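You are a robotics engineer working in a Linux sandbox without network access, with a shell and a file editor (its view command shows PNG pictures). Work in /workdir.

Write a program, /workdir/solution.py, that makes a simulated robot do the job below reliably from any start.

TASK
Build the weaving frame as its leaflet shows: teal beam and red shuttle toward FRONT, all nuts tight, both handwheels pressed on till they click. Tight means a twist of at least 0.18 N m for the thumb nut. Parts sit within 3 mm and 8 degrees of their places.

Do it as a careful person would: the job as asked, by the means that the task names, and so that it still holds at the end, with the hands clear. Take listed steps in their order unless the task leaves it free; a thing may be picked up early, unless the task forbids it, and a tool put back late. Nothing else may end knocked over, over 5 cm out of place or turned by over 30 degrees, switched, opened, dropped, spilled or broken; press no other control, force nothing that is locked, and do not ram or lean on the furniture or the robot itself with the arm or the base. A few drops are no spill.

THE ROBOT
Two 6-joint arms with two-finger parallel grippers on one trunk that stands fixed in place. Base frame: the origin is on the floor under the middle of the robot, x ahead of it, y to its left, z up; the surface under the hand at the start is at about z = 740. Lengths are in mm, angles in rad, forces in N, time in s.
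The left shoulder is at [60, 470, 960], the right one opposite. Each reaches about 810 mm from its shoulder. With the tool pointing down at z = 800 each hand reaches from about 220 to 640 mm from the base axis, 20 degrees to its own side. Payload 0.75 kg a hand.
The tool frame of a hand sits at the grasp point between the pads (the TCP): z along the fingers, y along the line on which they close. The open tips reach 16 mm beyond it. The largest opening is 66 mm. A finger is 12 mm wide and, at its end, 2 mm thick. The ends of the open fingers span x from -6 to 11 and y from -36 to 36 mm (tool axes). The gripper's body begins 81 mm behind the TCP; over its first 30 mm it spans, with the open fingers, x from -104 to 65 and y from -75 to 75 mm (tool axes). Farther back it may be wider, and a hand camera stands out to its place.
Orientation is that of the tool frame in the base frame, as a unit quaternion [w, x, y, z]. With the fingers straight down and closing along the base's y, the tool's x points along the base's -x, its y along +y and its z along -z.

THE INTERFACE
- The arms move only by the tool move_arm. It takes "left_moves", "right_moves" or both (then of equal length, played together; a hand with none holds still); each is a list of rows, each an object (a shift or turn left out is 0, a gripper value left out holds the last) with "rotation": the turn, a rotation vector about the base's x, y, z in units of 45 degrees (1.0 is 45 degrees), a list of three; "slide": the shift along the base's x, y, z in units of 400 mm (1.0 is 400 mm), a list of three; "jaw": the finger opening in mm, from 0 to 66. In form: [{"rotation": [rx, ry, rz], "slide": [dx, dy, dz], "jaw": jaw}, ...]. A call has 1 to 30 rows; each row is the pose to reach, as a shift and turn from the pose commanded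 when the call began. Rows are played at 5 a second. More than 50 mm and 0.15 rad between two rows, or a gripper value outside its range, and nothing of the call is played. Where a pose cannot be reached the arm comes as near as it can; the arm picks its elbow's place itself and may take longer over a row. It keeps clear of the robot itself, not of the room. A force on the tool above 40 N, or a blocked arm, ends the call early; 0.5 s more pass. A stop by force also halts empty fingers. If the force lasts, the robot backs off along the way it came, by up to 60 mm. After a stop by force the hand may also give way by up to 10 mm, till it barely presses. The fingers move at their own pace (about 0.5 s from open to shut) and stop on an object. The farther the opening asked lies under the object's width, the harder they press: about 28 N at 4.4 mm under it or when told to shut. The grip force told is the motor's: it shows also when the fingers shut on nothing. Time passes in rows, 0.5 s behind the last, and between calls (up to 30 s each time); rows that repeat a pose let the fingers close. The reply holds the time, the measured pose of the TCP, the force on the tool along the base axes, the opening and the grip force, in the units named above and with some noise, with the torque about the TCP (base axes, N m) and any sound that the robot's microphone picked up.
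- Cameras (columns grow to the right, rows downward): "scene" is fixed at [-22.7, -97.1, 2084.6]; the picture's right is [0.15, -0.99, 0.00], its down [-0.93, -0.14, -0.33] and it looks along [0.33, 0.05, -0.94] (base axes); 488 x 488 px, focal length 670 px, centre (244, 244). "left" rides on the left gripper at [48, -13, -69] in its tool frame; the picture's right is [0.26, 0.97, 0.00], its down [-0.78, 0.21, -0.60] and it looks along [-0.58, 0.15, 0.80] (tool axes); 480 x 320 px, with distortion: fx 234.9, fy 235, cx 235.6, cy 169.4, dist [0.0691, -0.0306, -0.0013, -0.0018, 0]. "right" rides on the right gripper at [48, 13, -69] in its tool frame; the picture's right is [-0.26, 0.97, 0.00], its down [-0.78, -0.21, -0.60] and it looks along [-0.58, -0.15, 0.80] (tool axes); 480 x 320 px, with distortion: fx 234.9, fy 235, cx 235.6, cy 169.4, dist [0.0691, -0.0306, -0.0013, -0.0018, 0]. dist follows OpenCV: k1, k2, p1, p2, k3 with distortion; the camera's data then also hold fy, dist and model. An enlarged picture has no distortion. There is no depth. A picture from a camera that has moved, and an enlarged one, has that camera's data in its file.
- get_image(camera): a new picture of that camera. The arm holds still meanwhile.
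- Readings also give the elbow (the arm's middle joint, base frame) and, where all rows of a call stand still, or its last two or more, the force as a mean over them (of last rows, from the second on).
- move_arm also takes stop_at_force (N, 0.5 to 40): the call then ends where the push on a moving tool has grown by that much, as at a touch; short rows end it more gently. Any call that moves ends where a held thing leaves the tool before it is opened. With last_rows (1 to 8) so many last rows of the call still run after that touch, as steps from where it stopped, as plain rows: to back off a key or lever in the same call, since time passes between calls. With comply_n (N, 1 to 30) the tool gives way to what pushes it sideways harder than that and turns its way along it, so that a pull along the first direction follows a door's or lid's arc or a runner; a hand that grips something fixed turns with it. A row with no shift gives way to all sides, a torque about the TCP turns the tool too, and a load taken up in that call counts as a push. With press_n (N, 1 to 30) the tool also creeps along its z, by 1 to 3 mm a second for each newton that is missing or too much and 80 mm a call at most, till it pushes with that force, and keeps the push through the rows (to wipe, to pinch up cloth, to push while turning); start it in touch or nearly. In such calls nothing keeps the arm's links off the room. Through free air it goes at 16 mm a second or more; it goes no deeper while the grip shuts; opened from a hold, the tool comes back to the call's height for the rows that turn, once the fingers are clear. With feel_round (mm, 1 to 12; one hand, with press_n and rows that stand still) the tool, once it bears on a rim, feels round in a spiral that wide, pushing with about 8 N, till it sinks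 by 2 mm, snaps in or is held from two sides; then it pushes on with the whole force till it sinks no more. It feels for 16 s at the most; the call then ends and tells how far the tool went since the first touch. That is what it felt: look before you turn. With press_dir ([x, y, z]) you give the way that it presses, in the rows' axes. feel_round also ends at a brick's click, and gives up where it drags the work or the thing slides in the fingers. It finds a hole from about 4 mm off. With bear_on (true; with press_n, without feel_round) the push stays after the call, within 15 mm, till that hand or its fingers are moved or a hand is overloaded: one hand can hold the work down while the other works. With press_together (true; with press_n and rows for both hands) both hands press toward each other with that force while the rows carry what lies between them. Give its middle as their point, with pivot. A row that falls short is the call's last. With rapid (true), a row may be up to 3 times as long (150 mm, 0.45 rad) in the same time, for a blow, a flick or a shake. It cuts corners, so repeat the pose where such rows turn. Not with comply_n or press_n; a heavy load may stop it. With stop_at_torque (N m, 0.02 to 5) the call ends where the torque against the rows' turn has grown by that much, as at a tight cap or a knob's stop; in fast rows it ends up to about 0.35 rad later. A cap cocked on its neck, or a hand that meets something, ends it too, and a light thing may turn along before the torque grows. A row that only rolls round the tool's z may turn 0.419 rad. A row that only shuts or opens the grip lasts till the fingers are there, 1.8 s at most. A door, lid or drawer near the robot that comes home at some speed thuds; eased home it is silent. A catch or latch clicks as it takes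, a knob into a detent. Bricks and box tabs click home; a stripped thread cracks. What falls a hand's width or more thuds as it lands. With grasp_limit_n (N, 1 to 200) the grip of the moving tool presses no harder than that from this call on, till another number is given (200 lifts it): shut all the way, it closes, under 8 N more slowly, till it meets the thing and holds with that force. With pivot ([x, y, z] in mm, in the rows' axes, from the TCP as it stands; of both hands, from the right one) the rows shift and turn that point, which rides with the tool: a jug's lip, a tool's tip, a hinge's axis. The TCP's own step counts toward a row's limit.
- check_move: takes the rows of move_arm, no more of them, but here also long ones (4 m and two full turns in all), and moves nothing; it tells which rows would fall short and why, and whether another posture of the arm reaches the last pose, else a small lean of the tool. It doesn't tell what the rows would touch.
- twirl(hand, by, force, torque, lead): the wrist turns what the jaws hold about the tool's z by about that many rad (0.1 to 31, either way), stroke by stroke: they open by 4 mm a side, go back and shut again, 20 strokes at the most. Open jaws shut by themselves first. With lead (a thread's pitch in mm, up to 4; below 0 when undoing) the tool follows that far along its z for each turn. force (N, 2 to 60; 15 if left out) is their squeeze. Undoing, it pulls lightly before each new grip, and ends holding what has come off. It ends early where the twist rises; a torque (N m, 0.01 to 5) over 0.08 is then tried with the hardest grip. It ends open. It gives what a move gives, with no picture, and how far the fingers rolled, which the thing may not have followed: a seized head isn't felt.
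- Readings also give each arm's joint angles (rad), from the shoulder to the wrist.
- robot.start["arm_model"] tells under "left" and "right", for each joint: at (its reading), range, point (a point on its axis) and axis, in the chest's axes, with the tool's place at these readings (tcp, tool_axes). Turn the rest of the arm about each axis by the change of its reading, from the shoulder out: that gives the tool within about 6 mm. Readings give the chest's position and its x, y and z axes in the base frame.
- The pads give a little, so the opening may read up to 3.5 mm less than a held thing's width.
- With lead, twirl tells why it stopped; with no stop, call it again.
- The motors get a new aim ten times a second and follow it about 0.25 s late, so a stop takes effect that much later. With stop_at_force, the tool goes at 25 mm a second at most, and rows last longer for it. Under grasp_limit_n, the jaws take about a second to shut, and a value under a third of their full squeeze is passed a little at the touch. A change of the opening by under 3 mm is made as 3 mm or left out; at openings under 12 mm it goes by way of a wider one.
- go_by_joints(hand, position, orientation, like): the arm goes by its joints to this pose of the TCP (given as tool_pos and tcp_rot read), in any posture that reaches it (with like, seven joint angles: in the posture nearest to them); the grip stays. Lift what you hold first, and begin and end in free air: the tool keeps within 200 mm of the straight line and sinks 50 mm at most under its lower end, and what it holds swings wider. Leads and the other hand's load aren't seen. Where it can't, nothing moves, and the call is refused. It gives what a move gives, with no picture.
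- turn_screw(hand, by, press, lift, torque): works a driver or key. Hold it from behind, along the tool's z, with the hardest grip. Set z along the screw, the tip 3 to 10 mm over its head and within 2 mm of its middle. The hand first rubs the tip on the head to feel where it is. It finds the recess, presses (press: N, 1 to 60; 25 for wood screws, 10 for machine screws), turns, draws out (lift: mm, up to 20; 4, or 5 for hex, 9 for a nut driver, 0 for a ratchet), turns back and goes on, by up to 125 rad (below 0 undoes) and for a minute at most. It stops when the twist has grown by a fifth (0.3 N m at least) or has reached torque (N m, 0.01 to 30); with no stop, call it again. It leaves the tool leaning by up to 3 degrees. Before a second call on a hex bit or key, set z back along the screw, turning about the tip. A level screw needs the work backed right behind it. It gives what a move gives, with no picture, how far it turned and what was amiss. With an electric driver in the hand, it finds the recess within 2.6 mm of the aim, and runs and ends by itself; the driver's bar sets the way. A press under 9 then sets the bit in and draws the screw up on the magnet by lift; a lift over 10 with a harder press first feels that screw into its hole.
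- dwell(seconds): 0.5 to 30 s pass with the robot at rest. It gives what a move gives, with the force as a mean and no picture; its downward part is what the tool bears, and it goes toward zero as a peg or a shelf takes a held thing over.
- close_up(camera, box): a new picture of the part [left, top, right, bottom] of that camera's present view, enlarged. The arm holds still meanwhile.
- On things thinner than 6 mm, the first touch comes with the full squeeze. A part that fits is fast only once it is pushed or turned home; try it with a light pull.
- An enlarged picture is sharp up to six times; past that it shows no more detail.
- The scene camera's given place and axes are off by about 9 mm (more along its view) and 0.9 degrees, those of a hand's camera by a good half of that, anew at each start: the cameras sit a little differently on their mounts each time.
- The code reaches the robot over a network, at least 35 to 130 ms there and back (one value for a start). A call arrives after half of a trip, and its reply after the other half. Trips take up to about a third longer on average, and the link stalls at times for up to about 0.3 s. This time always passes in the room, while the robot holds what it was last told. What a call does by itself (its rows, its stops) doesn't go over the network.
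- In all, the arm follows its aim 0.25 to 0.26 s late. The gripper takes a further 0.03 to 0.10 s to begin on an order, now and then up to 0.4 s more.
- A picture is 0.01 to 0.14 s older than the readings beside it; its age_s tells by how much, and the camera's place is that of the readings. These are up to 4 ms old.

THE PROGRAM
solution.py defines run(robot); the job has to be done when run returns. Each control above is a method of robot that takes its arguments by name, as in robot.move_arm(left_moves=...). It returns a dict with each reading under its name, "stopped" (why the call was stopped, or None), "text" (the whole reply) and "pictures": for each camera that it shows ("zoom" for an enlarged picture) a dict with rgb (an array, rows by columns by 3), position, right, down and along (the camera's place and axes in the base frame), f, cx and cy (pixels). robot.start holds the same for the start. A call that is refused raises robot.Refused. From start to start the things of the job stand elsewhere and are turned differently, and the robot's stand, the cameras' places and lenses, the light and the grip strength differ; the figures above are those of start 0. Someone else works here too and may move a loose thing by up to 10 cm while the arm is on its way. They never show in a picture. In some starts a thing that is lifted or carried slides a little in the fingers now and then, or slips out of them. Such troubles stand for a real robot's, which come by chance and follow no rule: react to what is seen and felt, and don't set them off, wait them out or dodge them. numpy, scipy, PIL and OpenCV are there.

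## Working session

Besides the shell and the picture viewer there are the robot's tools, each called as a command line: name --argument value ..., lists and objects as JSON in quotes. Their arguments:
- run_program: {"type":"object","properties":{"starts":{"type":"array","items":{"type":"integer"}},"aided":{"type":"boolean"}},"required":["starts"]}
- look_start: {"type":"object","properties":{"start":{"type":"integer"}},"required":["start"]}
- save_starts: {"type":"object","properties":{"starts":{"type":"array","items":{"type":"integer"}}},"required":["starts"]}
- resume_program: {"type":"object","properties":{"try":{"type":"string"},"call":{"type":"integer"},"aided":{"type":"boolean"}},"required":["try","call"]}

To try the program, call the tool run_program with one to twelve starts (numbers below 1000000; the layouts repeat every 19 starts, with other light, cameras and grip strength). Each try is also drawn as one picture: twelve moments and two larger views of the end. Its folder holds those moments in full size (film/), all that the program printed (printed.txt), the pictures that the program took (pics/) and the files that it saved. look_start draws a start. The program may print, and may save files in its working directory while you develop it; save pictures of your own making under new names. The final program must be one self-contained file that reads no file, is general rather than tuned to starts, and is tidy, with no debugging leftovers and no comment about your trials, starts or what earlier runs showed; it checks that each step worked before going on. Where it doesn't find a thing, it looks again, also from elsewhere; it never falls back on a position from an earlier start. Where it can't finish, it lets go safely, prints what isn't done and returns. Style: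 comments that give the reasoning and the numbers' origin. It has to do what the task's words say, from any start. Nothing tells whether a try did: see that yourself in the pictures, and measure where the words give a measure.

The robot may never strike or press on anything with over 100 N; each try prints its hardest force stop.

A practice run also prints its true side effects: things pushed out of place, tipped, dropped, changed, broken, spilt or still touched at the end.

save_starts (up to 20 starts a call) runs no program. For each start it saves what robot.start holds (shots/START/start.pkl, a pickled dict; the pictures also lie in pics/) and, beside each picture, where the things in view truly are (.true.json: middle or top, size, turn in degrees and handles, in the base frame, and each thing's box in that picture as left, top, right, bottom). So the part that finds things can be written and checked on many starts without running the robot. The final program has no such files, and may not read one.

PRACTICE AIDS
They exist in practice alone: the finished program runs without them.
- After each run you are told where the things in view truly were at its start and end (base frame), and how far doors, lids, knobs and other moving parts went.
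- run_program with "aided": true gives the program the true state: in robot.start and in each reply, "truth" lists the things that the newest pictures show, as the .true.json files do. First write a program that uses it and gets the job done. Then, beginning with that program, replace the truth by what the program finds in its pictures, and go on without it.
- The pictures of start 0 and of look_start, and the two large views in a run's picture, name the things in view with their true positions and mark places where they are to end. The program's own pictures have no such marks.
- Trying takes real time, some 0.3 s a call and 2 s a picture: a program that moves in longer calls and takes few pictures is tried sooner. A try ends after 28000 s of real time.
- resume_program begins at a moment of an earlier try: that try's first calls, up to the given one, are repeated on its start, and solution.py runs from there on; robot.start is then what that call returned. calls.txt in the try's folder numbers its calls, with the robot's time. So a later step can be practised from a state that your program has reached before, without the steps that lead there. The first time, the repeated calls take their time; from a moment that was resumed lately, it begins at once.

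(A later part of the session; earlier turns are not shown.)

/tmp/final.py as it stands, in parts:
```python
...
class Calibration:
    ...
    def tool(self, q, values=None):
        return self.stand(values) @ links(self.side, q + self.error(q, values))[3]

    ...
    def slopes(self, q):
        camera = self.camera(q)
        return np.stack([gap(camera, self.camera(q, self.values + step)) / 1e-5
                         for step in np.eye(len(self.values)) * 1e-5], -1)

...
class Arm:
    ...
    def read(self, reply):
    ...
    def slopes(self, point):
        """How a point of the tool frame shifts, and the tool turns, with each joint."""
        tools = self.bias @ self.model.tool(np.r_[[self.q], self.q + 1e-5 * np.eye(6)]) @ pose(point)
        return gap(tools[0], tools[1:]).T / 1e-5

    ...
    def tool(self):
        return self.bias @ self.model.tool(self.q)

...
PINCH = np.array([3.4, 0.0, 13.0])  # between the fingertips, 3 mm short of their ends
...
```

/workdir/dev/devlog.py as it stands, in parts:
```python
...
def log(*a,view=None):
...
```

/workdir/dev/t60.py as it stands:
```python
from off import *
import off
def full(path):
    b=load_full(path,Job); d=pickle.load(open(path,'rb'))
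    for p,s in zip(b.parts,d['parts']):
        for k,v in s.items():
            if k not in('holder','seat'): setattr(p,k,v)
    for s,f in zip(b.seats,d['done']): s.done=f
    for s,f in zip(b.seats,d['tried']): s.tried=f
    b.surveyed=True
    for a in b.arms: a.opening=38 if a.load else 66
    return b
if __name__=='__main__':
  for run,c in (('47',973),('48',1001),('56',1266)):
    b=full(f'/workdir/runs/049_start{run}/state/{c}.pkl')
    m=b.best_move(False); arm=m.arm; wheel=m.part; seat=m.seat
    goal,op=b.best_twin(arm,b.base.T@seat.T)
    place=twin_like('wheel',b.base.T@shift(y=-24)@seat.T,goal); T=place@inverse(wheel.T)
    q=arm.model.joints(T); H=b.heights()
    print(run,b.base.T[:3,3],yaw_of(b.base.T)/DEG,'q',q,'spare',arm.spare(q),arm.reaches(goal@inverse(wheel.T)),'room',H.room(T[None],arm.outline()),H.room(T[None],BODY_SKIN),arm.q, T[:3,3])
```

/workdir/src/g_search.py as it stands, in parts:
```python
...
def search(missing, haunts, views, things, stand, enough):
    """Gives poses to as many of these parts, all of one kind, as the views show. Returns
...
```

View /workdir/pics/a.png

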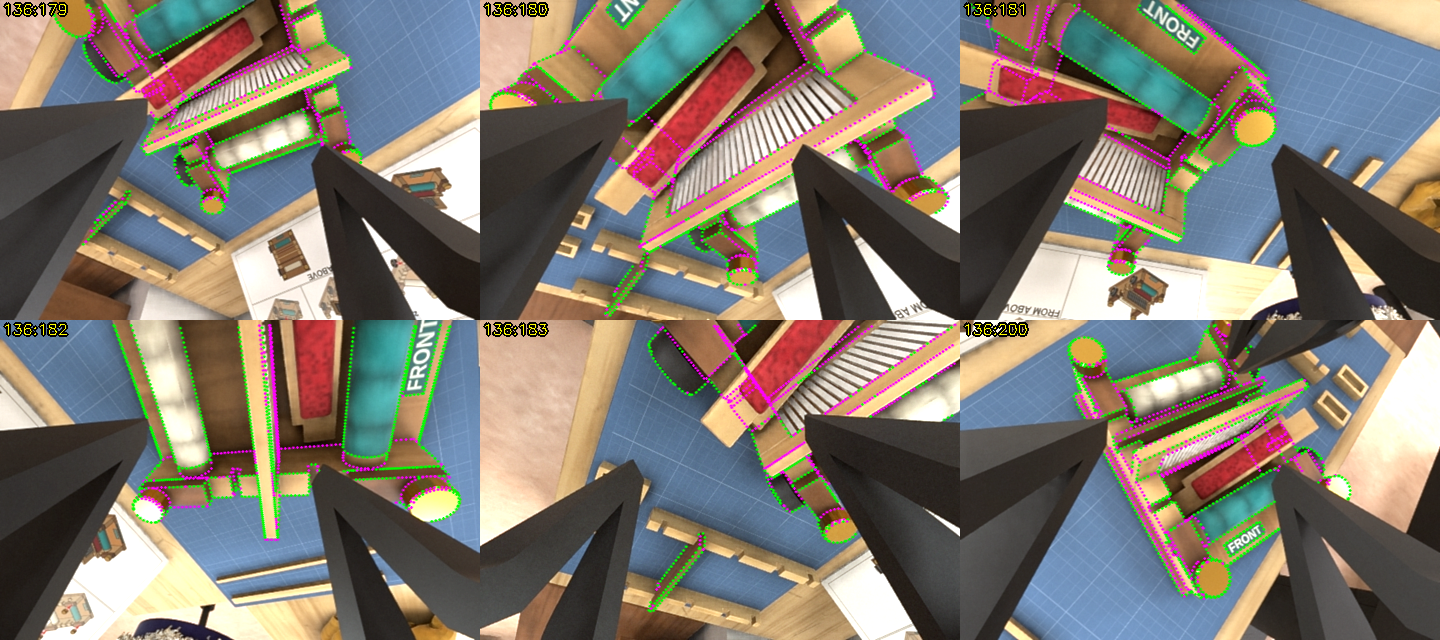

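```bash
cd /workdir; grep -n "def steer" -A52 src/h_arm.py; grep -n "def home_in" -A14 src/h_arm.py; grep -n "def ease" -A14 src/h_arm.py; cat > /tmp/y.py <<'EOF'
import re,glob,numpy as np
for f in sorted(glob.glob('/workdir/runs/0(67|68|70)_start*/log.txt'.replace('(67|68|70)','[67][780]'))):
    out=[]
    for l in open(f):
        m=re.search(r'^\[(\d+) .*\] steer \[([^\]]*)\]',l)
        if m:
            v=np.array(m.group(2).split(),float); r=np.linalg.norm(v[3:])
            if r>90: out.append((int(m.group(1)),round(r),round(np.linalg.norm(v[:3]))))
    if out: print(f[14:26],len(out),out[:8])
EOF
python /tmp/y.py
```

```text
266:    def steer(self, T, point, rise=False):
267-        """One fine step that brings a point of the tool frame, and the tool's turn about the
268-        upright, to where they are at pose T."""
269-        miss = gap(self.tool @ pose(point), T @ pose(point))[[0, 1, 2, 5]]
270-        log('   steer', gap(self.tool @ pose(point), T @ pose(point)) * [1, 1, 1, 1e3, 1e3, 1e3], 1e3 * (self.aim - self.q), self.force)  #DEV
271-        miss[2] = miss[2] if rise else min(miss[2], 0)
272-        change = self.fine(point, miss * (0.7, 0.7, 0.8, 0.7))  # the wrist creeps on a little
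273-        # To reverse, the shoulder's aim has to cross its whole band first.
274-        middle, half = slack(self.q)
275-        lead, way = (self.aim - self.q - middle)[1], -np.sign(miss[2])
276-        if lead * way < 0 and abs(miss[2]) > 0.1:
277-            change[1] += 0.8 * way * half[1] - lead
278-        return self.jog(change)
279-
280-    def rub(self, start, point, way, steps, onward):
281-        """Pushes the load lightly that way, while a point of the tool frame goes through steps of
282-        (x, y, z, turn) from where it is at these readings. onward: where each step is heading."""
283-        middle, half = slack(start)
284-        edges = np.clip(self.fine(point, np.c_[onward + 0.6 * way, 0 * steps[:, 0]]) / 0.0006, -1, 1)
285-        # The soft arm would only bend, were it not led on against the load's friction.
286-        forces = RUB * (way + 0.25 * onward / np.linalg.norm(onward, axis=1, keepdims=True).clip(1))
287-        self.play(start + self.fine(point, steps) + middle + edges * half + self.leads(point, forces))
288-
289-    def feel_in(self, point, way, wag=0.0, calls=3):
290-        """The load stands on the rim of its hole or slot. Rubs a point of the tool frame round in
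291-        a spiral, its turns 0.7 mm apart, till it sinks that way. With wag, it also turns to and
292-        fro by so many rad for each mm. Returns whether it sank."""
293-        start, spot = self.q, carry(self.tool, point)
294-        across = unit(np.cross(way, (1, 1, 1)))
295-        across = np.array([across, np.cross(way, across)])
296-        for turns in np.linspace(0, 6, 73)[1:].reshape(3, -1, 1)[:calls]:
297-            angles, radii = 2 * np.pi * turns, 0.7 * turns
298-            steps = np.c_[radii * np.c_[np.cos(angles), np.sin(angles)] @ across,
299-                          wag * radii * np.sin(0.63 * angles)]
300-            self.rub(start, point, way, steps, radii * np.c_[-np.sin(angles), np.cos(angles)] @ across)
301-            sunk = (carry(self.tool, point) - spot) @ way > 2.5
302-            log('  rubbed', radii[-1], carry(self.tool, point) - spot, steps[-1], self.force)  #DEV
303-            if sunk:
304-                break
305-        self.ease()
306-        return sunk
307-
308-    def slide(self, point, by, drop):
309-        """Rubs the load along whatever it stands on, 2 mm a call, till it has gone so far or sunk
310-        so far. Returns whether it was held back first: then the hand lags or is levered up."""
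311-        start, spot, calls = self.q, carry(self.tool, point), int(np.linalg.norm(by) / 2) + 1
312-        for shares in np.linspace(0, 1, 4 * calls + 1)[1:].reshape(calls, 4, 1):
313-            self.rub(start, point, -EZ, shares * np.r_[by, 0], by + 0 * shares)
314-            gone = carry(self.tool, point) - spot
315-            held = gone[2] > 1 or np.linalg.norm((shares[-1] * by - gone)[:2]) > 4.5
316-            log('   sliding', shares[-1] * by, gone, self.force)  #DEV
317-            if held or gone[2] < -drop:
318-                break
250:    def home_in(self, T, within=2.5, tries=4):
251-        """Corrects the pose till the readings put the tool that near. Returns the miss."""
252-        for _ in range(tries):
253-            far, turned = size_of(gap(self.tool, T))
254-            if far < within and turned < within / 2:
255-                break
256-            self.line(T)
257-        return size_of(gap(self.tool, T))[0]
258-
259-    def fine(self, point, steps):
260-        """Joint changes that shift a point of the tool frame, and turn the tool about the
261-        upright, by steps of (x, y, z, turn). Waist and elbow stick within 3 to 4 mm, so they
262-        are left alone: the shoulder sets the height, and the light wrist does the rest."""
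263-        free = np.eye(6)[[1, 3, 4, 5]]
264-        return steps @ np.linalg.inv(self.slopes(point)[[0, 1, 2, 5]] @ free.T).T @ free
245:    def ease(self):
246-        """Takes the aim back to where the arm is, so that it stops pushing."""
247-        change = self.q + slack(self.q)[0] - self.aim
248-        return self.jog(change, 3 + int(np.abs(change).max() / 0.04))
249-
250-    def home_in(self, T, within=2.5, tries=4):
251-        """Corrects the pose till the readings put the tool that near. Returns the miss."""
252-        for _ in range(tries):
253-            far, turned = size_of(gap(self.tool, T))
254-            if far < within and turned < within / 2:
255-                break
256-            self.line(T)
257-        return size_of(gap(self.tool, T))[0]
258-
259-    def fine(self, point, steps):
```

```bash
cd /workdir; cat > /tmp/y.py <<'EOF'
import re,glob,numpy as np
allr=[]
for f in sorted(glob.glob('/workdir/runs/0[67]*_start*/log.txt')):
    if f[14:17] not in('067','068','070'): continue
    out=[]
    for l in open(f):
        m=re.search(r'^\[(\d+) .*steer \[([^\]]*)\] \[[^\]]*\] \[([^\]]*)\]',l)
        if m:
            v=np.array(m.group(2).split(),float); r=np.linalg.norm(v[3:]); F=np.linalg.norm(np.array(m.group(3).split(),float)); allr.append((r,F))
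            if r>110 or F>20: out.append((int(m.group(1)),round(r),round(np.linalg.norm(v[:3])),round(F)))
    if out: print(f[14:26],len(out),out[:8])
print(np.percentile(allr,[50,90,99,99.9],axis=0))
EOF
python /tmp/y.py; cd dev; python - <<'EOF'
from t60 import *
b=full('/workdir/runs/070_start138/state/1228.pkl')
for a in b.arms: print(a.name,a.q.round(2),a.tool[:3,3].round(),a.tool[:3,2].round(2),np.linalg.inv(a.slopes(PINCH)[[0,1,2,5]][:,[1,3,4,5]]).round(4))
EOF
```

```text
067_start112 3 [(746, 11, 10, 30), (748, 31, 9, 28), (753, 10, 3, 21)]
067_start113 3 [(319, 111, 2, 2), (322, 110, 2, 4), (323, 110, 2, 3)]
070_start138 3 [(1226, 115, 8, 14), (1227, 166, 12, 29), (1228, 221, 18, 7)]
[[  9.10469659   2.37697286]
 [ 25.62927401   5.90308733]
 [ 47.07333449   9.33636995]
 [101.90589491  14.90753521]]
left [0.74 0.93 1.05 0.16 0.93 1.86] [ 7. 32. 32.] [ 0.05 -0.26 -0.96] [[ 0.0001 -0.0005 -0.0018  0.    ]
 [-0.0034 -0.0048 -0.0002  0.0056]
 [-0.0039  0.0034  0.0017  0.016 ]
 [ 0.0007  0.0026  0.0004  1.037 ]]
right [ 0.45  0.89  1.66  1.96  1.09 -2.25] [   6. -107.   69.] [ 0.13  0.98 -0.17] [[ 0.0058  0.0443 -0.0084 -0.0001]
 [ 0.016   0.0891 -0.0142 -0.0585]
 [ 0.0096  0.0891 -0.0126  0.0694]
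 [-0.0502 -0.1739  0.0323 -5.4218]]
```

```bash
cd /workdir/dev; python - <<'EOF'
import glob,pickle,os,re
for run in sorted(glob.glob('/workdir/runs/0[67]*_start*')):
    if run[14:17] not in('062','067','068','070'): continue
    L=open(run+'/log.txt').read()
    if 'END True' not in L: continue
    cs=sorted(int(os.path.basename(f)[:-4]) for f in glob.glob(run+'/state/*.pkl'))
    d=[sum(pickle.load(open(f'{run}/state/{c}.pkl','rb'))['done']) for c in cs]
    best=cur=0
    for a,b in zip(d,d[1:]):
        cur=cur+1 if b<=a else 0; best=max(best,cur)
    print(run[-3:],L.count('CHECKPOINT'),best,re.findall(r'\[\d+ \d+s (\d+)\] END',L)[0],end=' | ')
EOF
```

```text
t88 28 3 4661 | t89 34 5 4708 | t90 30 5 4396 | t91 30 4 4679 | t92 33 6 5682 | t93 29 3 4628 | t94 30 3 3951 | t95 32 4 4921 | t96 44 10 5256 | t97 33 3 4508 | t99 28 3 4341 | 112 30 3 3269 | 113 28 3 3650 | 114 36 4 3982 | 115 40 6 4414 | 116 27 3 3872 | 117 37 4 4196 | 118 30 3 3620 | 119 34 7 3813 | 120 35 5 4096 | 121 30 4 3846 | 122 28 4 4263 | 123 27 3 3713 | 124 41 7 4504 | 126 35 12 3660 | 129 31 4 3920 | 130 30 7 3765 | 131 29 3 3417 | 132 39 8 3745 | 133 31 4 3897 | 134 38 5 4178 | 135 29 3 3767 | 137 27 3 3489 | 138 48 13 4413 | 139 50 8 4470 | 141 36 7 3925 | 142 27 2 3593 | 143 31 4 3570 | 144 30 4 3923 | 145 33 5 3854 | 146 34 4 4340 | 147 34 6 4146 | 
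```

```bash
cd /workdir; cat mk.sh final.sh; wc -l src/*; cat src/n_job.py
```

```text
#!/bin/bash
# development build: sources + log helper + an experiment
cd /workdir; cat src/*.py dev/devlog.py $@ > solution.py
#!/bin/bash
cd /workdir; cat src/*.py | grep -v '#DEV' > ${1:-solution.py}; python -m py_compile ${1:-solution.py}
    82 src/a_geometry.py
    96 src/b_solids.py
   100 src/b_things.py
   122 src/c_kinematics.py
   317 src/d_edges.py
   233 src/e_locate.py
    96 src/f_room.py
   263 src/g_search.py
   358 src/h_arm.py
   260 src/i_bench.py
   282 src/j_grasps.py
   555 src/k_handling.py
   235 src/l_fastening.py
   316 src/m_dragging.py
   306 src/n_job.py
  3621 total

# ======================================================================================
# The job: the leaflet's steps in their order, and carrying on when one goes wrong.
# ======================================================================================

PATIENCE = 12  # so many steps may fail with no further part getting done


class Job(Dragging):
    def __init__(self, robot):
        super().__init__(robot)
        self.surveyed = False
        self.settled = False  # whether the frame stands where it is to stand for the next part

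    def survey(self):
        """Finds the mat, calibrates both arms and finds all parts, each time from the start.
        Only what has been built is taken to be about where it was."""
        self.surveyed = False
        for arm in self.arms:
            self.rest(arm)
        replies = self.robot.start, self.robot.get_image(camera="scene")
        mat = find_mat([reply["pictures"]["scene"] for reply in replies], MAT_OVER_FLOOR)
        log('mat', mat[:3, 3], yaw_of(mat) / DEG)  #DEV
        if mat is None:
            raise Trouble("the mat is not to be found")
        for arm in self.arms:
            arm.model, arm.bias = Calibration(arm.side, inverse(mat)), pose()
        built = self.frame + self.aboard if len(self.frame) > 1 else []
        for part in self.parts:
            if part not in built:
                part.T = None
        views = [view for arm in self.arms for view in self.calibrate(arm)]
        if built:
            self.find_frame()
        self.find_all(self.parts, views)
        self.surveyed = True

    def places_for(self, part, heights, count):
        """Parking places. They stay the same from plan to plan, so that a relay keeps to its way.
        The base's board serves only if nothing will be built round the part meanwhile."""
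        due = [seat.name for seat in self.due]
        board = self.base.T if part.name in due and due != ["side", "side"] else None
        return parking_places(part.name, heights, board, np.random.default_rng(self.failures), count)

    @property
    def due(self):
        """The seats of the present step that are not done."""
        waiting = [seat for seat in self.seats if not seat.done]
        return [seat for seat in waiting if seat.step == waiting[0].step]

    def best_move(self, relays):
        """The cheapest move toward a due seat, or None. A part in the hand comes first, and
        parts near the frame are used up early, since they hem it in."""
        held = [part for part in self.loose if part.holder is not None]
        moves, places = [], {}
        for part in held or self.loose:
            seats = [seat for seat in self.due if seat.name == part.name and seat.part is None]
            seats = [seat for seat in seats if self.at_seat(part, seat)] or seats
            if not seats:
                continue
            if relays and part.name not in places:
                places[part.name] = self.places_for(part, self.heights(), 50)
            move = plan_move(self, part, seats, *places.get(part.name, ()))
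            moves += [move] * bool(np.isfinite(move.cost))
        return min(moves, default=None, key=lambda move: move.cost + np.linalg.norm(
            move.part.middle - self.base.middle) / 400)

    def clearing_move(self, part, tracks=()):
        """The cheapest move that parks a part away from the frame's tracks, or None."""
        swept = [(self.base.shape, T) for track in tracks for T in track]
        places, prices = self.places_for(part, self.heights([part], swept), 60)
        if not places:
            return None
        prices += [max(280 - abs(T[1, 3]), 0) / 100 for T in places]
        move = plan_move(self, part, [], places, prices)
        return move if np.isfinite(move.cost) else None

    def carry_out(self, move):
        arm, part, seat = move.arm, move.part, move.seat
        log('MOVE', part.name, arm.name, move.cost, 'to', seat.T[:2, 3] if seat else move.goal[:3, 3], 'lean', move.grasp[:3, 2])  #DEV
        self.grudges[part, arm, move.number] += 0.5  # should the move fail, another is tried
        if seat is not None:
            seat.felt = False
        if part.holder is None:
            self.take(move)
        if seat is None:
            self.park(move)
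        else:
            seat.tried = True
            self.balks.append((arm, seat, self.base.T))
            self.fit_in(move)
            self.balks.pop()
        self.grudges[part, arm, move.number] -= 0.5

    def fit_in(self, move):
        if move.part.name == "wheel":
            return self.push_on(move)
        if move.seat.felt:
            opening, witness = squeeze(move.arm.tool[None], move.width, self.heights())[1][0], None
        else:
            opening, witness = self.insert(move)
        if move.part.name == "nut":
            return self.start_nut(move.arm, move.seat)
        self.let_go(move.arm, opening)
        self.confirm(witness, move.part, move.seat)

    def serves_at(self, T, blockers):
        """Whether a due seat can be served with the frame there and those parts out of the way."""
        kept = [part.T for part in self.parts]
        self.put_frame(T)
        for part in blockers:
            part.T = self.spare_pose(part)
        serves = bool(self.best_move(False) or self.best_move(True))
        for part, T in zip(self.parts, kept):
            part.T = T
        return serves

    def spare_pose(self, part):
        """A stand-in for the place where a part will be parked: by the nearer front corner."""
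        return shift(*(np.array([-120, np.copysign(320, part.middle[1])]) - part.middle[:2])) @ part.T

    def make_way(self, stuck=(), thorough=False):
        """No part can go straight to its seat: relays one, clears the way or drags the frame."""
        planner, relay = DragPlanner(self, stuck, 1 if thorough else BERTH), self.best_move(True)
        # A drag ends some 4 mm and 2 degrees off its plan.
        errors = [np.zeros(6)] if thorough else [np.r_[4, 0, 0, 0, 0, yaw] for yaw in both(2 * DEG)]
        for stand in planner.stands(90 if thorough else 30):
            blockers = [part for k, part in enumerate(planner.movable) if stand.blockers & 2 << k]
            if not stand.legs:
                if relay is not None:
                    break
                continue
            heights = self.heights(self.frame + self.aboard + blockers)
            grips = [planner.grip_for(leg, heights) for leg in stand.legs]
            if None in grips or not all(self.serves_at(nudge(stand.T, error), blockers)
                                        for error in errors):
                continue
            tracks = [planner.track(leg) for leg in stand.legs]
            log('PLAN', [(round(t[-1, 0, 3]), round(t[-1, 1, 3]), round(yaw_of(t[-1]) / DEG)) for t in tracks], [p.name for p in blockers], stand.score)  #DEV
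            if not blockers:
                self.settled = len(tracks) == 1
                return self.drag(*grips[0], tracks[0])
            move = next(filter(None, (self.clearing_move(part, tracks) for part in blockers)), None)
            return self.carry_out(move) if move else self.make_way((*stuck, *blockers), thorough)
        if relay is not None:
            self.settled = True
            return self.carry_out(relay)
        if not thorough:
            return self.make_way(stuck, True)
        # A part that seems out of reach may lie otherwise than it is taken to.
        parts = [part for part in self.loose if any(seat.name == part.name for seat in self.due)]
        part = parts[self.failures // 2 % len(parts)]
        raise Trouble(f"no way to bring the {part.name} to its place", part)

    def advance(self):
        for seat in self.due:
            if seat.part is not None:
                return self.tighten(seat)
        move = self.best_move(False) or self.settled and self.best_move(True)
        self.settled = bool(move) and move.seat is None
        return self.carry_out(move) if move else self.make_way()

    def withdraw(self, arm):
        """Frees a hand that is down among the parts, and takes it up. Returns the place
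        where it lost its load, if it did."""
        arm.ease()
        if np.linalg.norm(arm.force) > 8:
            arm.sense()
            arm.ease()
        part, place = arm.load, None
        if part and (arm.emptied or arm.opening < GRASPS[part.name].widths[part.grasp] - 4.5):
            self.release(arm, 0)
            place, part.T = part.middle * (1, 1, 0), self.perch_of(part)
        elif part and part.name == "side" and any(
                (np.abs(carry(inverse(self.base.T @ seat.T), part.world[:3, 3])) < (5, 5, 54)).all()
                for seat in self.due):
            self.release(arm, 0)  # deep on its studs, it would take the frame up with it
        for k in range(3):
            if self.heights().clear(arm.tool[None], arm.outline(), 12.0)[0]:
                break
            if arm.load is None and k == 0:
                arm.grip(arm.opening + 8)
            arm.home_in(backed_off(arm.tool, HOVER), 8, 2)
        return place

    def take_stock(self, place, suspect=None):
        """Looks whether the parts round a place are where they were; those that are not, and a
        loose one that keeps giving trouble, count as lost. Returns the view."""
        view = self.look_at(place, 210)
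        for part in self.parts[1:]:
            doubted = part is suspect or part.seat is None and part.T is not None and (
                np.linalg.norm((part.middle - place)[:2]) < 130 and self.perch_of(part) is None)
            if not doubted or part.holder is not None or part.T is None:
                continue
            lost = (part is suspect and part.seat is None
                    and (part.name == "cap" or self.suspicions[part] > 1))
            if not lost and not (view and self.measure_lying(part, view, tries=6)):
                close = part.name != "cap" and self.look_at(part.middle, 170, 45)
                lost = not (close and self.measure([part], [close], doubt_of(3, 3, 6, 6), 30))
            if lost:
                self.unseat(part)
                part.T = None
        return view

    def recover(self, trouble, puzzled):
        """Gets the hands clear and brings what is known of the bench up to date. puzzled: so many
        steps have failed that the mat itself may have shifted, and its cells be miscounted."""
        place, suspect = trouble.place, trouble.suspect
        for arm in sorted(self.arms, key=lambda arm: arm.load is None):
            lost = self.withdraw(arm)
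            place = place if lost is None else lost
        if puzzled and all(arm.load is None for arm in self.arms):
            self.survey()
        self.find_frame()
        if suspect is not None and suspect.T is not None and suspect is not self.base:
            self.suspicions[suspect] += 1
            if suspect.holder is None:
                place = suspect.middle
            elif not self.find_load(suspect.holder) or self.suspicions[suspect] % 2 == 0:
                self.put_down(suspect.holder)  # a new grasp may do better
        if place is None and self.aboard:  # what lies on the frame is apt to shift
            place = self.aboard[0].middle
        view = None if place is None else self.take_stock(place, suspect)
        self.find_all(self.parts, [view] * (view is not None), place)
        for part in self.frame[1:]:
            if not self.at_seat(part, part.seat):
                self.unseat(part)
        for part, seat in itertools.product(self.loose, self.due):
            # A wheel counts only once it has been heard to click, a slat once it was felt to sit.
            if self.perch_of(part) is not None:
                part.T = self.perch_of(part)
            elif (part.name == seat.name != "wheel" and part.holder is None and seat.part is None
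                  and self.at_seat(part, seat)):
                self.put_in(part, seat)

    def find_load(self, arm):
        """Looks for a part that has swung far in the fingers, against a plain background."""
        self.rest(arm)
        view = arm.look()
        if arm.load.name in SLATS and self.measure_load(arm, [view], 0.1, 0.6):
            return True
        return self.measure_load(arm, [view], 2.5)

    def inspect(self):
        """A last look at every part in its seat, from nearer by where it does not show."""
        self.find_frame()
        views = [self.look_at(self.base.middle + EZ * 30, 220, heading) for heading in (-50, 50)]
        views = [view for view in views if view is not None]
        for seat in self.seats:
            if not self.sits(seat.part, seat, views):
                self.confirm(None, seat.part, seat)

    def build(self):
        """Returns whether the frame was finished."""
        trouble, most_done, patience = None, 0, PATIENCE
        for _ in range(200):
            try:
                if not self.surveyed:
                    self.survey()
                elif trouble is not None:
                    self.recover(trouble, patience in (8, 4))
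                trouble = None
                checkpoint(self)  #DEV
                if not self.due:
                    self.inspect()
                    return True
                self.advance()
            except (Trouble, ArithmeticError, LookupError, ValueError, self.robot.Refused) as error:
                print(f"Trouble: {error}.")
                log('TROUBLE', str(error), '' if isinstance(error, Trouble) else __import__('traceback').format_exc())  #DEV
                checkpoint(self)  #DEV
                trouble = error if isinstance(error, Trouble) else Trouble(str(error))
                self.failures += 1
                done = sum(seat.done for seat in self.seats)
                patience = PATIENCE if done > most_done else patience - 1
                most_done = max(most_done, done)
                if patience == 0:
                    break
        return False

    def stand_down(self):
        """Sets down whatever the hands hold, and takes them away from the work."""
        for arm in sorted(self.arms, key=lambda arm: arm.load is not None):
            for step in (self.withdraw, self.put_down, self.rest):
                try:
                    step(arm)
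                except Trouble as error:
                    print(f"Trouble: {error}.")

    def put_down(self, arm):
        if arm.load is not None:
            move = self.clearing_move(arm.load)
            if move is None:
                raise Trouble(f"there is no place to set the {arm.load.name} down")
            self.park(move)


def run(robot):
    job = Job(robot)
    job = Job(_Counted(robot)); _LOG['bench'] = job  #DEV
    job.unfold()
    finished = job.build()
    job.stand_down()
    undone = ", ".join(seat.name for seat in job.seats if not seat.done) or "the last check"
    log('END', finished, undone)  #DEV
    print("The weaving frame is built." if finished else f"Not done: {undone}.")
```

save_starts --starts '[0]'

```text
shots/0: start.pkl, pics/000_scene.true.json, pics/000_right.true.json, pics/000_left.true.json
```

```bash
cd /workdir; sed -n 1,140p src/m_dragging.py; grep -n "def steer" -A45 src/h_arm.py
```

```text
# ======================================================================================
# Sliding the frame. Some seats lie beyond either arm, the far nuts nearly always, so a
# hand takes the frame by a side and draws it over the mat. Here places on the mat are
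# complex numbers, and a pose is a place and a heading of length one.
# ======================================================================================

HANDLES = [-98.0, -46.5, -15.5, 15.5, 46.5, 98.0]  # places along a side
GYRATION = 125.0  # the lever of the base's friction against turning
GRIP_LEVER = 40.0  # the grip holds 0.6 N m and the frame drags with 9 N; two thirds are used
STRIDE, STRIDES = 10.0, 14
LEAD = 25.0  # the arm is soft: its aim has to be so far ahead before the frame follows
WRIST_REACH = 585.0  # from the shoulder, with the elbow still well bent
FOOTPRINT = np.array([115 + 86j, -115 + 86j, -115 - 97j, 115 - 97j])  # the wheels included
BERTH = 12.0  # what the frame keeps from everything: three times a drag's usual miss
# A corner sinks once its stud is over the mat's edge, and then it catches on the way back.
STUDS = np.array([complex(*corner) for corner in CORNERS])
OVERRUN = 22.0  # the frame sticks and slips; the longest slip past a drag's end was 20 mm
CAUGHT = 22.0  # N; a free drag reads 17 at the most, and at 23 the mat comes along
# What a seat that comes within reach is worth, and what it costs to get there.
SEAT_WORTH, DRAG_COST, BLOCKER_COST, EDGE_COST = 3.5, 2.0, 2.5, 3.0


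def planar(points):
    return points[..., 0] + 1j * points[..., 1]


def spatial(places):
    return np.stack([places.real, places.imag, 0 * places.real], -1)


def on_mat(places, headings):
    """How far each stud stays from the mat's near and far edges, at these poses."""
    studs = np.asarray(places)[..., None] + np.asarray(headings)[..., None] * STUDS
    return MAT_HALF[0] - np.abs(studs.real)


def drag_path(handle, way, share):
    """The base's poses, from its own frame, as a handle draws it with its middle going one
    way and the grip bearing that share of its torque: friction's limit is an ellipsoid."""
    rate = 0.0
    for _ in range(4):
        torque = share * GRIP_LEVER * np.hypot(1, GYRATION * rate)
        rate = ((handle.conjugate() * way).imag + torque) / GYRATION ** 2 + 1e-9
    headings = np.exp(1j * rate * STRIDE * np.arange(STRIDES + 1) / abs(way + 1j * rate * handle))
    return way * (headings - 1) / (1j * rate), headings


class Stand:
    """A pose of the frame, the drags that lead to it and the loose parts that are in their way."""

    def __init__(self, place, heading, legs, blockers):
        self.place, self.heading, self.legs, self.blockers = place, heading, legs, blockers
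        self.T = flat(place.real, place.imag, 0, np.angle(heading))
        self.score = self.serves = None


class DragPlanner:
    def __init__(self, bench, stuck, inset):
        """stuck: the loose parts that cannot be cleared away. inset: how far the studs are to
        stay inside the mat's edges."""
        self.bench, self.to_base, self.inset = bench, inverse(bench.base.T), inset
        self.shoulders = np.array([arm.shoulder for arm in bench.arms])
        self.bare = bench.heights(bench.parts)
        self.framed = bench.heights(bench.loose)
        lying = [part for part in bench.loose if part.holder is None and part not in bench.aboard]
        self.movable = [part for part in lying if part.name in PARKING and part not in stuck]
        fixed = [solid.corners for solid in SHAPES["mat"].solids[1:]]
        fixed += [carry(part.T, part.shape.corners) for part in lying if part not in self.movable]
        movable = [carry(part.T, part.shape.corners) for part in self.movable]
        # Each obstacle is a few points, marked with a bit: the first for all that is fixed.
        self.points, self.bits = [], []
        for bit, outline in [(1, c) for c in fixed] + [(2 << k, c) for k, c in enumerate(movable)]:
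            box_corners = cv2.boxPoints(cv2.minAreaRect(outline[:, :2].astype(np.float32)))
            ring = planar(np.r_[box_corners, box_corners[:1]])
            for a, b in zip(ring, ring[1:]):
                some = np.linspace(a, b, 2 + int(abs(b - a) / (60 if bit == 1 else 25)))[1:]
                self.points += list(some)
                self.bits += [bit] * len(some)
        self.points, self.bits = np.array(self.points), np.array(self.bits + [1] * 3)
        self._list_drags()
        self.seats = [(seat, self._ways_to(seat)) for seat in bench.seats if seat.part is None]

    def wrists(self, tools):
        """For tool poses in the room: the wrists' places on the base, and how far over the
        mat from a shoulder they may be."""
        points = backed_off(tools, HOVER)[:, :3, 3] - HAND * tools[:, :3, 2]
        rise = points[:, 2] - self.shoulders[0, 2]
        return planar(carry(self.to_base, points)), np.sqrt(WRIST_REACH ** 2 - rise ** 2)

    def _list_drags(self):
        self.handles, paths, wrists, reaches, spots = [], [], [], [], []
        for side in (part for part in self.bench.frame if part.name == "side"):
            heights = self.bench.heights(self.bench.loose + [side])
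            for x in HANDLES:
                tools = side.T @ np.array([g[0] for g in grasps_at((x, 0, 33), EY, 20, ASLANT)])
                cost, openings = squeeze(tools, 20, heights)
                wrist, reach = self.wrists(tools)
                reach[np.isinf(cost)] = 0
                for angle, share in itertools.product(range(0, 360, 30), (-1, 0, 1)):
                    self.handles.append((self.to_base @ tools, cost, openings))
                    spots.append(planar(carry(self.to_base @ side.T, (x, 0, 0))))
                    paths.append(drag_path(spots[-1], np.exp(1j * angle * DEG), share))
                    wrists.append(wrist[::2])
                    reaches.append(np.maximum(reach[::2], reach[1::2]))
        self.paths, self.grips, self.reaches = np.array(paths), np.array(wrists), np.array(reaches)
        self.spots = np.array(spots)

    def _ways_to(self, seat):
        """For each arm: the wrist's places, reaches and costs with which it can serve a seat."""
        bench, grasps = self.bench, GRASPS[seat.name]
        stance = bench.base.T @ seat.last_held
        tools = stance @ grasps.twins @ grasps.poses[:, None]
        setting = holds(None, seat.name, [stance], self.framed, seat.grasps)[0]
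        setting += 1.5 * (1 + tools[..., 2, 2])
        parts = [part for part in bench.loose if part.name == seat.name]
        ways = []
        for arm in bench.arms:
            taking = np.full(len(tools), MOVE_COST if seat.name in PARKING else np.inf)
            for part in parts:
                if part.holder is None:
                    taking = np.minimum(taking, holds(arm, seat.name, [part.T], self.bare)[0].min(1))
                elif part.holder is arm:
                    taking[part.grasp] = 0
            cost = (setting + taking[:, None]).ravel()
            order = np.argsort(cost)[:np.isfinite(cost).sum()]
            wrist, reach = self.wrists(tools.reshape(-1, 4, 4)[order])
            _, first = np.unique(np.round(wrist / 20), return_index=True)
            ways.append((wrist[first], reach[first], cost[order][first]))
        return ways

    def judge(self, places, headings):
        """For poses of the frame: the worth of the seats that can be served there, in their
        order, less a little for how far off the next is; and whether any can be served."""
        worth, count = np.zeros((2, len(places)))
        going = np.ones(len(places), bool)
        shoulders = (planar(self.shoulders)[:, None] - places) / headings
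        for _, group in itertools.groupby(self.seats, lambda pair: pair[0].step):
            shorts = []
            for seat, ways in group:
266:    def steer(self, T, point, rise=False):
267-        """One fine step that brings a point of the tool frame, and the tool's turn about the
268-        upright, to where they are at pose T."""
269-        miss = gap(self.tool @ pose(point), T @ pose(point))[[0, 1, 2, 5]]
270-        log('   steer', gap(self.tool @ pose(point), T @ pose(point)) * [1, 1, 1, 1e3, 1e3, 1e3], 1e3 * (self.aim - self.q), self.force)  #DEV
271-        miss[2] = miss[2] if rise else min(miss[2], 0)
272-        change = self.fine(point, miss * (0.7, 0.7, 0.8, 0.7))  # the wrist creeps on a little
273-        # To reverse, the shoulder's aim has to cross its whole band first.
274-        middle, half = slack(self.q)
275-        lead, way = (self.aim - self.q - middle)[1], -np.sign(miss[2])
276-        if lead * way < 0 and abs(miss[2]) > 0.1:
277-            change[1] += 0.8 * way * half[1] - lead
278-        return self.jog(change)
279-
280-    def rub(self, start, point, way, steps, onward):
281-        """Pushes the load lightly that way, while a point of the tool frame goes through steps of
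282-        (x, y, z, turn) from where it is at these readings. onward: where each step is heading."""
283-        middle, half = slack(start)
284-        edges = np.clip(self.fine(point, np.c_[onward + 0.6 * way, 0 * steps[:, 0]]) / 0.0006, -1, 1)
285-        # The soft arm would only bend, were it not led on against the load's friction.
286-        forces = RUB * (way + 0.25 * onward / np.linalg.norm(onward, axis=1, keepdims=True).clip(1))
287-        self.play(start + self.fine(point, steps) + middle + edges * half + self.leads(point, forces))
288-
289-    def feel_in(self, point, way, wag=0.0, calls=3):
290-        """The load stands on the rim of its hole or slot. Rubs a point of the tool frame round in
291-        a spiral, its turns 0.7 mm apart, till it sinks that way. With wag, it also turns to and
292-        fro by so many rad for each mm. Returns whether it sank."""
293-        start, spot = self.q, carry(self.tool, point)
294-        across = unit(np.cross(way, (1, 1, 1)))
295-        across = np.array([across, np.cross(way, across)])
296-        for turns in np.linspace(0, 6, 73)[1:].reshape(3, -1, 1)[:calls]:
297-            angles, radii = 2 * np.pi * turns, 0.7 * turns
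298-            steps = np.c_[radii * np.c_[np.cos(angles), np.sin(angles)] @ across,
299-                          wag * radii * np.sin(0.63 * angles)]
300-            self.rub(start, point, way, steps, radii * np.c_[-np.sin(angles), np.cos(angles)] @ across)
301-            sunk = (carry(self.tool, point) - spot) @ way > 2.5
302-            log('  rubbed', radii[-1], carry(self.tool, point) - spot, steps[-1], self.force)  #DEV
303-            if sunk:
304-                break
305-        self.ease()
306-        return sunk
307-
308-    def slide(self, point, by, drop):
309-        """Rubs the load along whatever it stands on, 2 mm a call, till it has gone so far or sunk
310-        so far. Returns whether it was held back first: then the hand lags or is levered up."""
311-        start, spot, calls = self.q, carry(self.tool, point), int(np.linalg.norm(by) / 2) + 1
```

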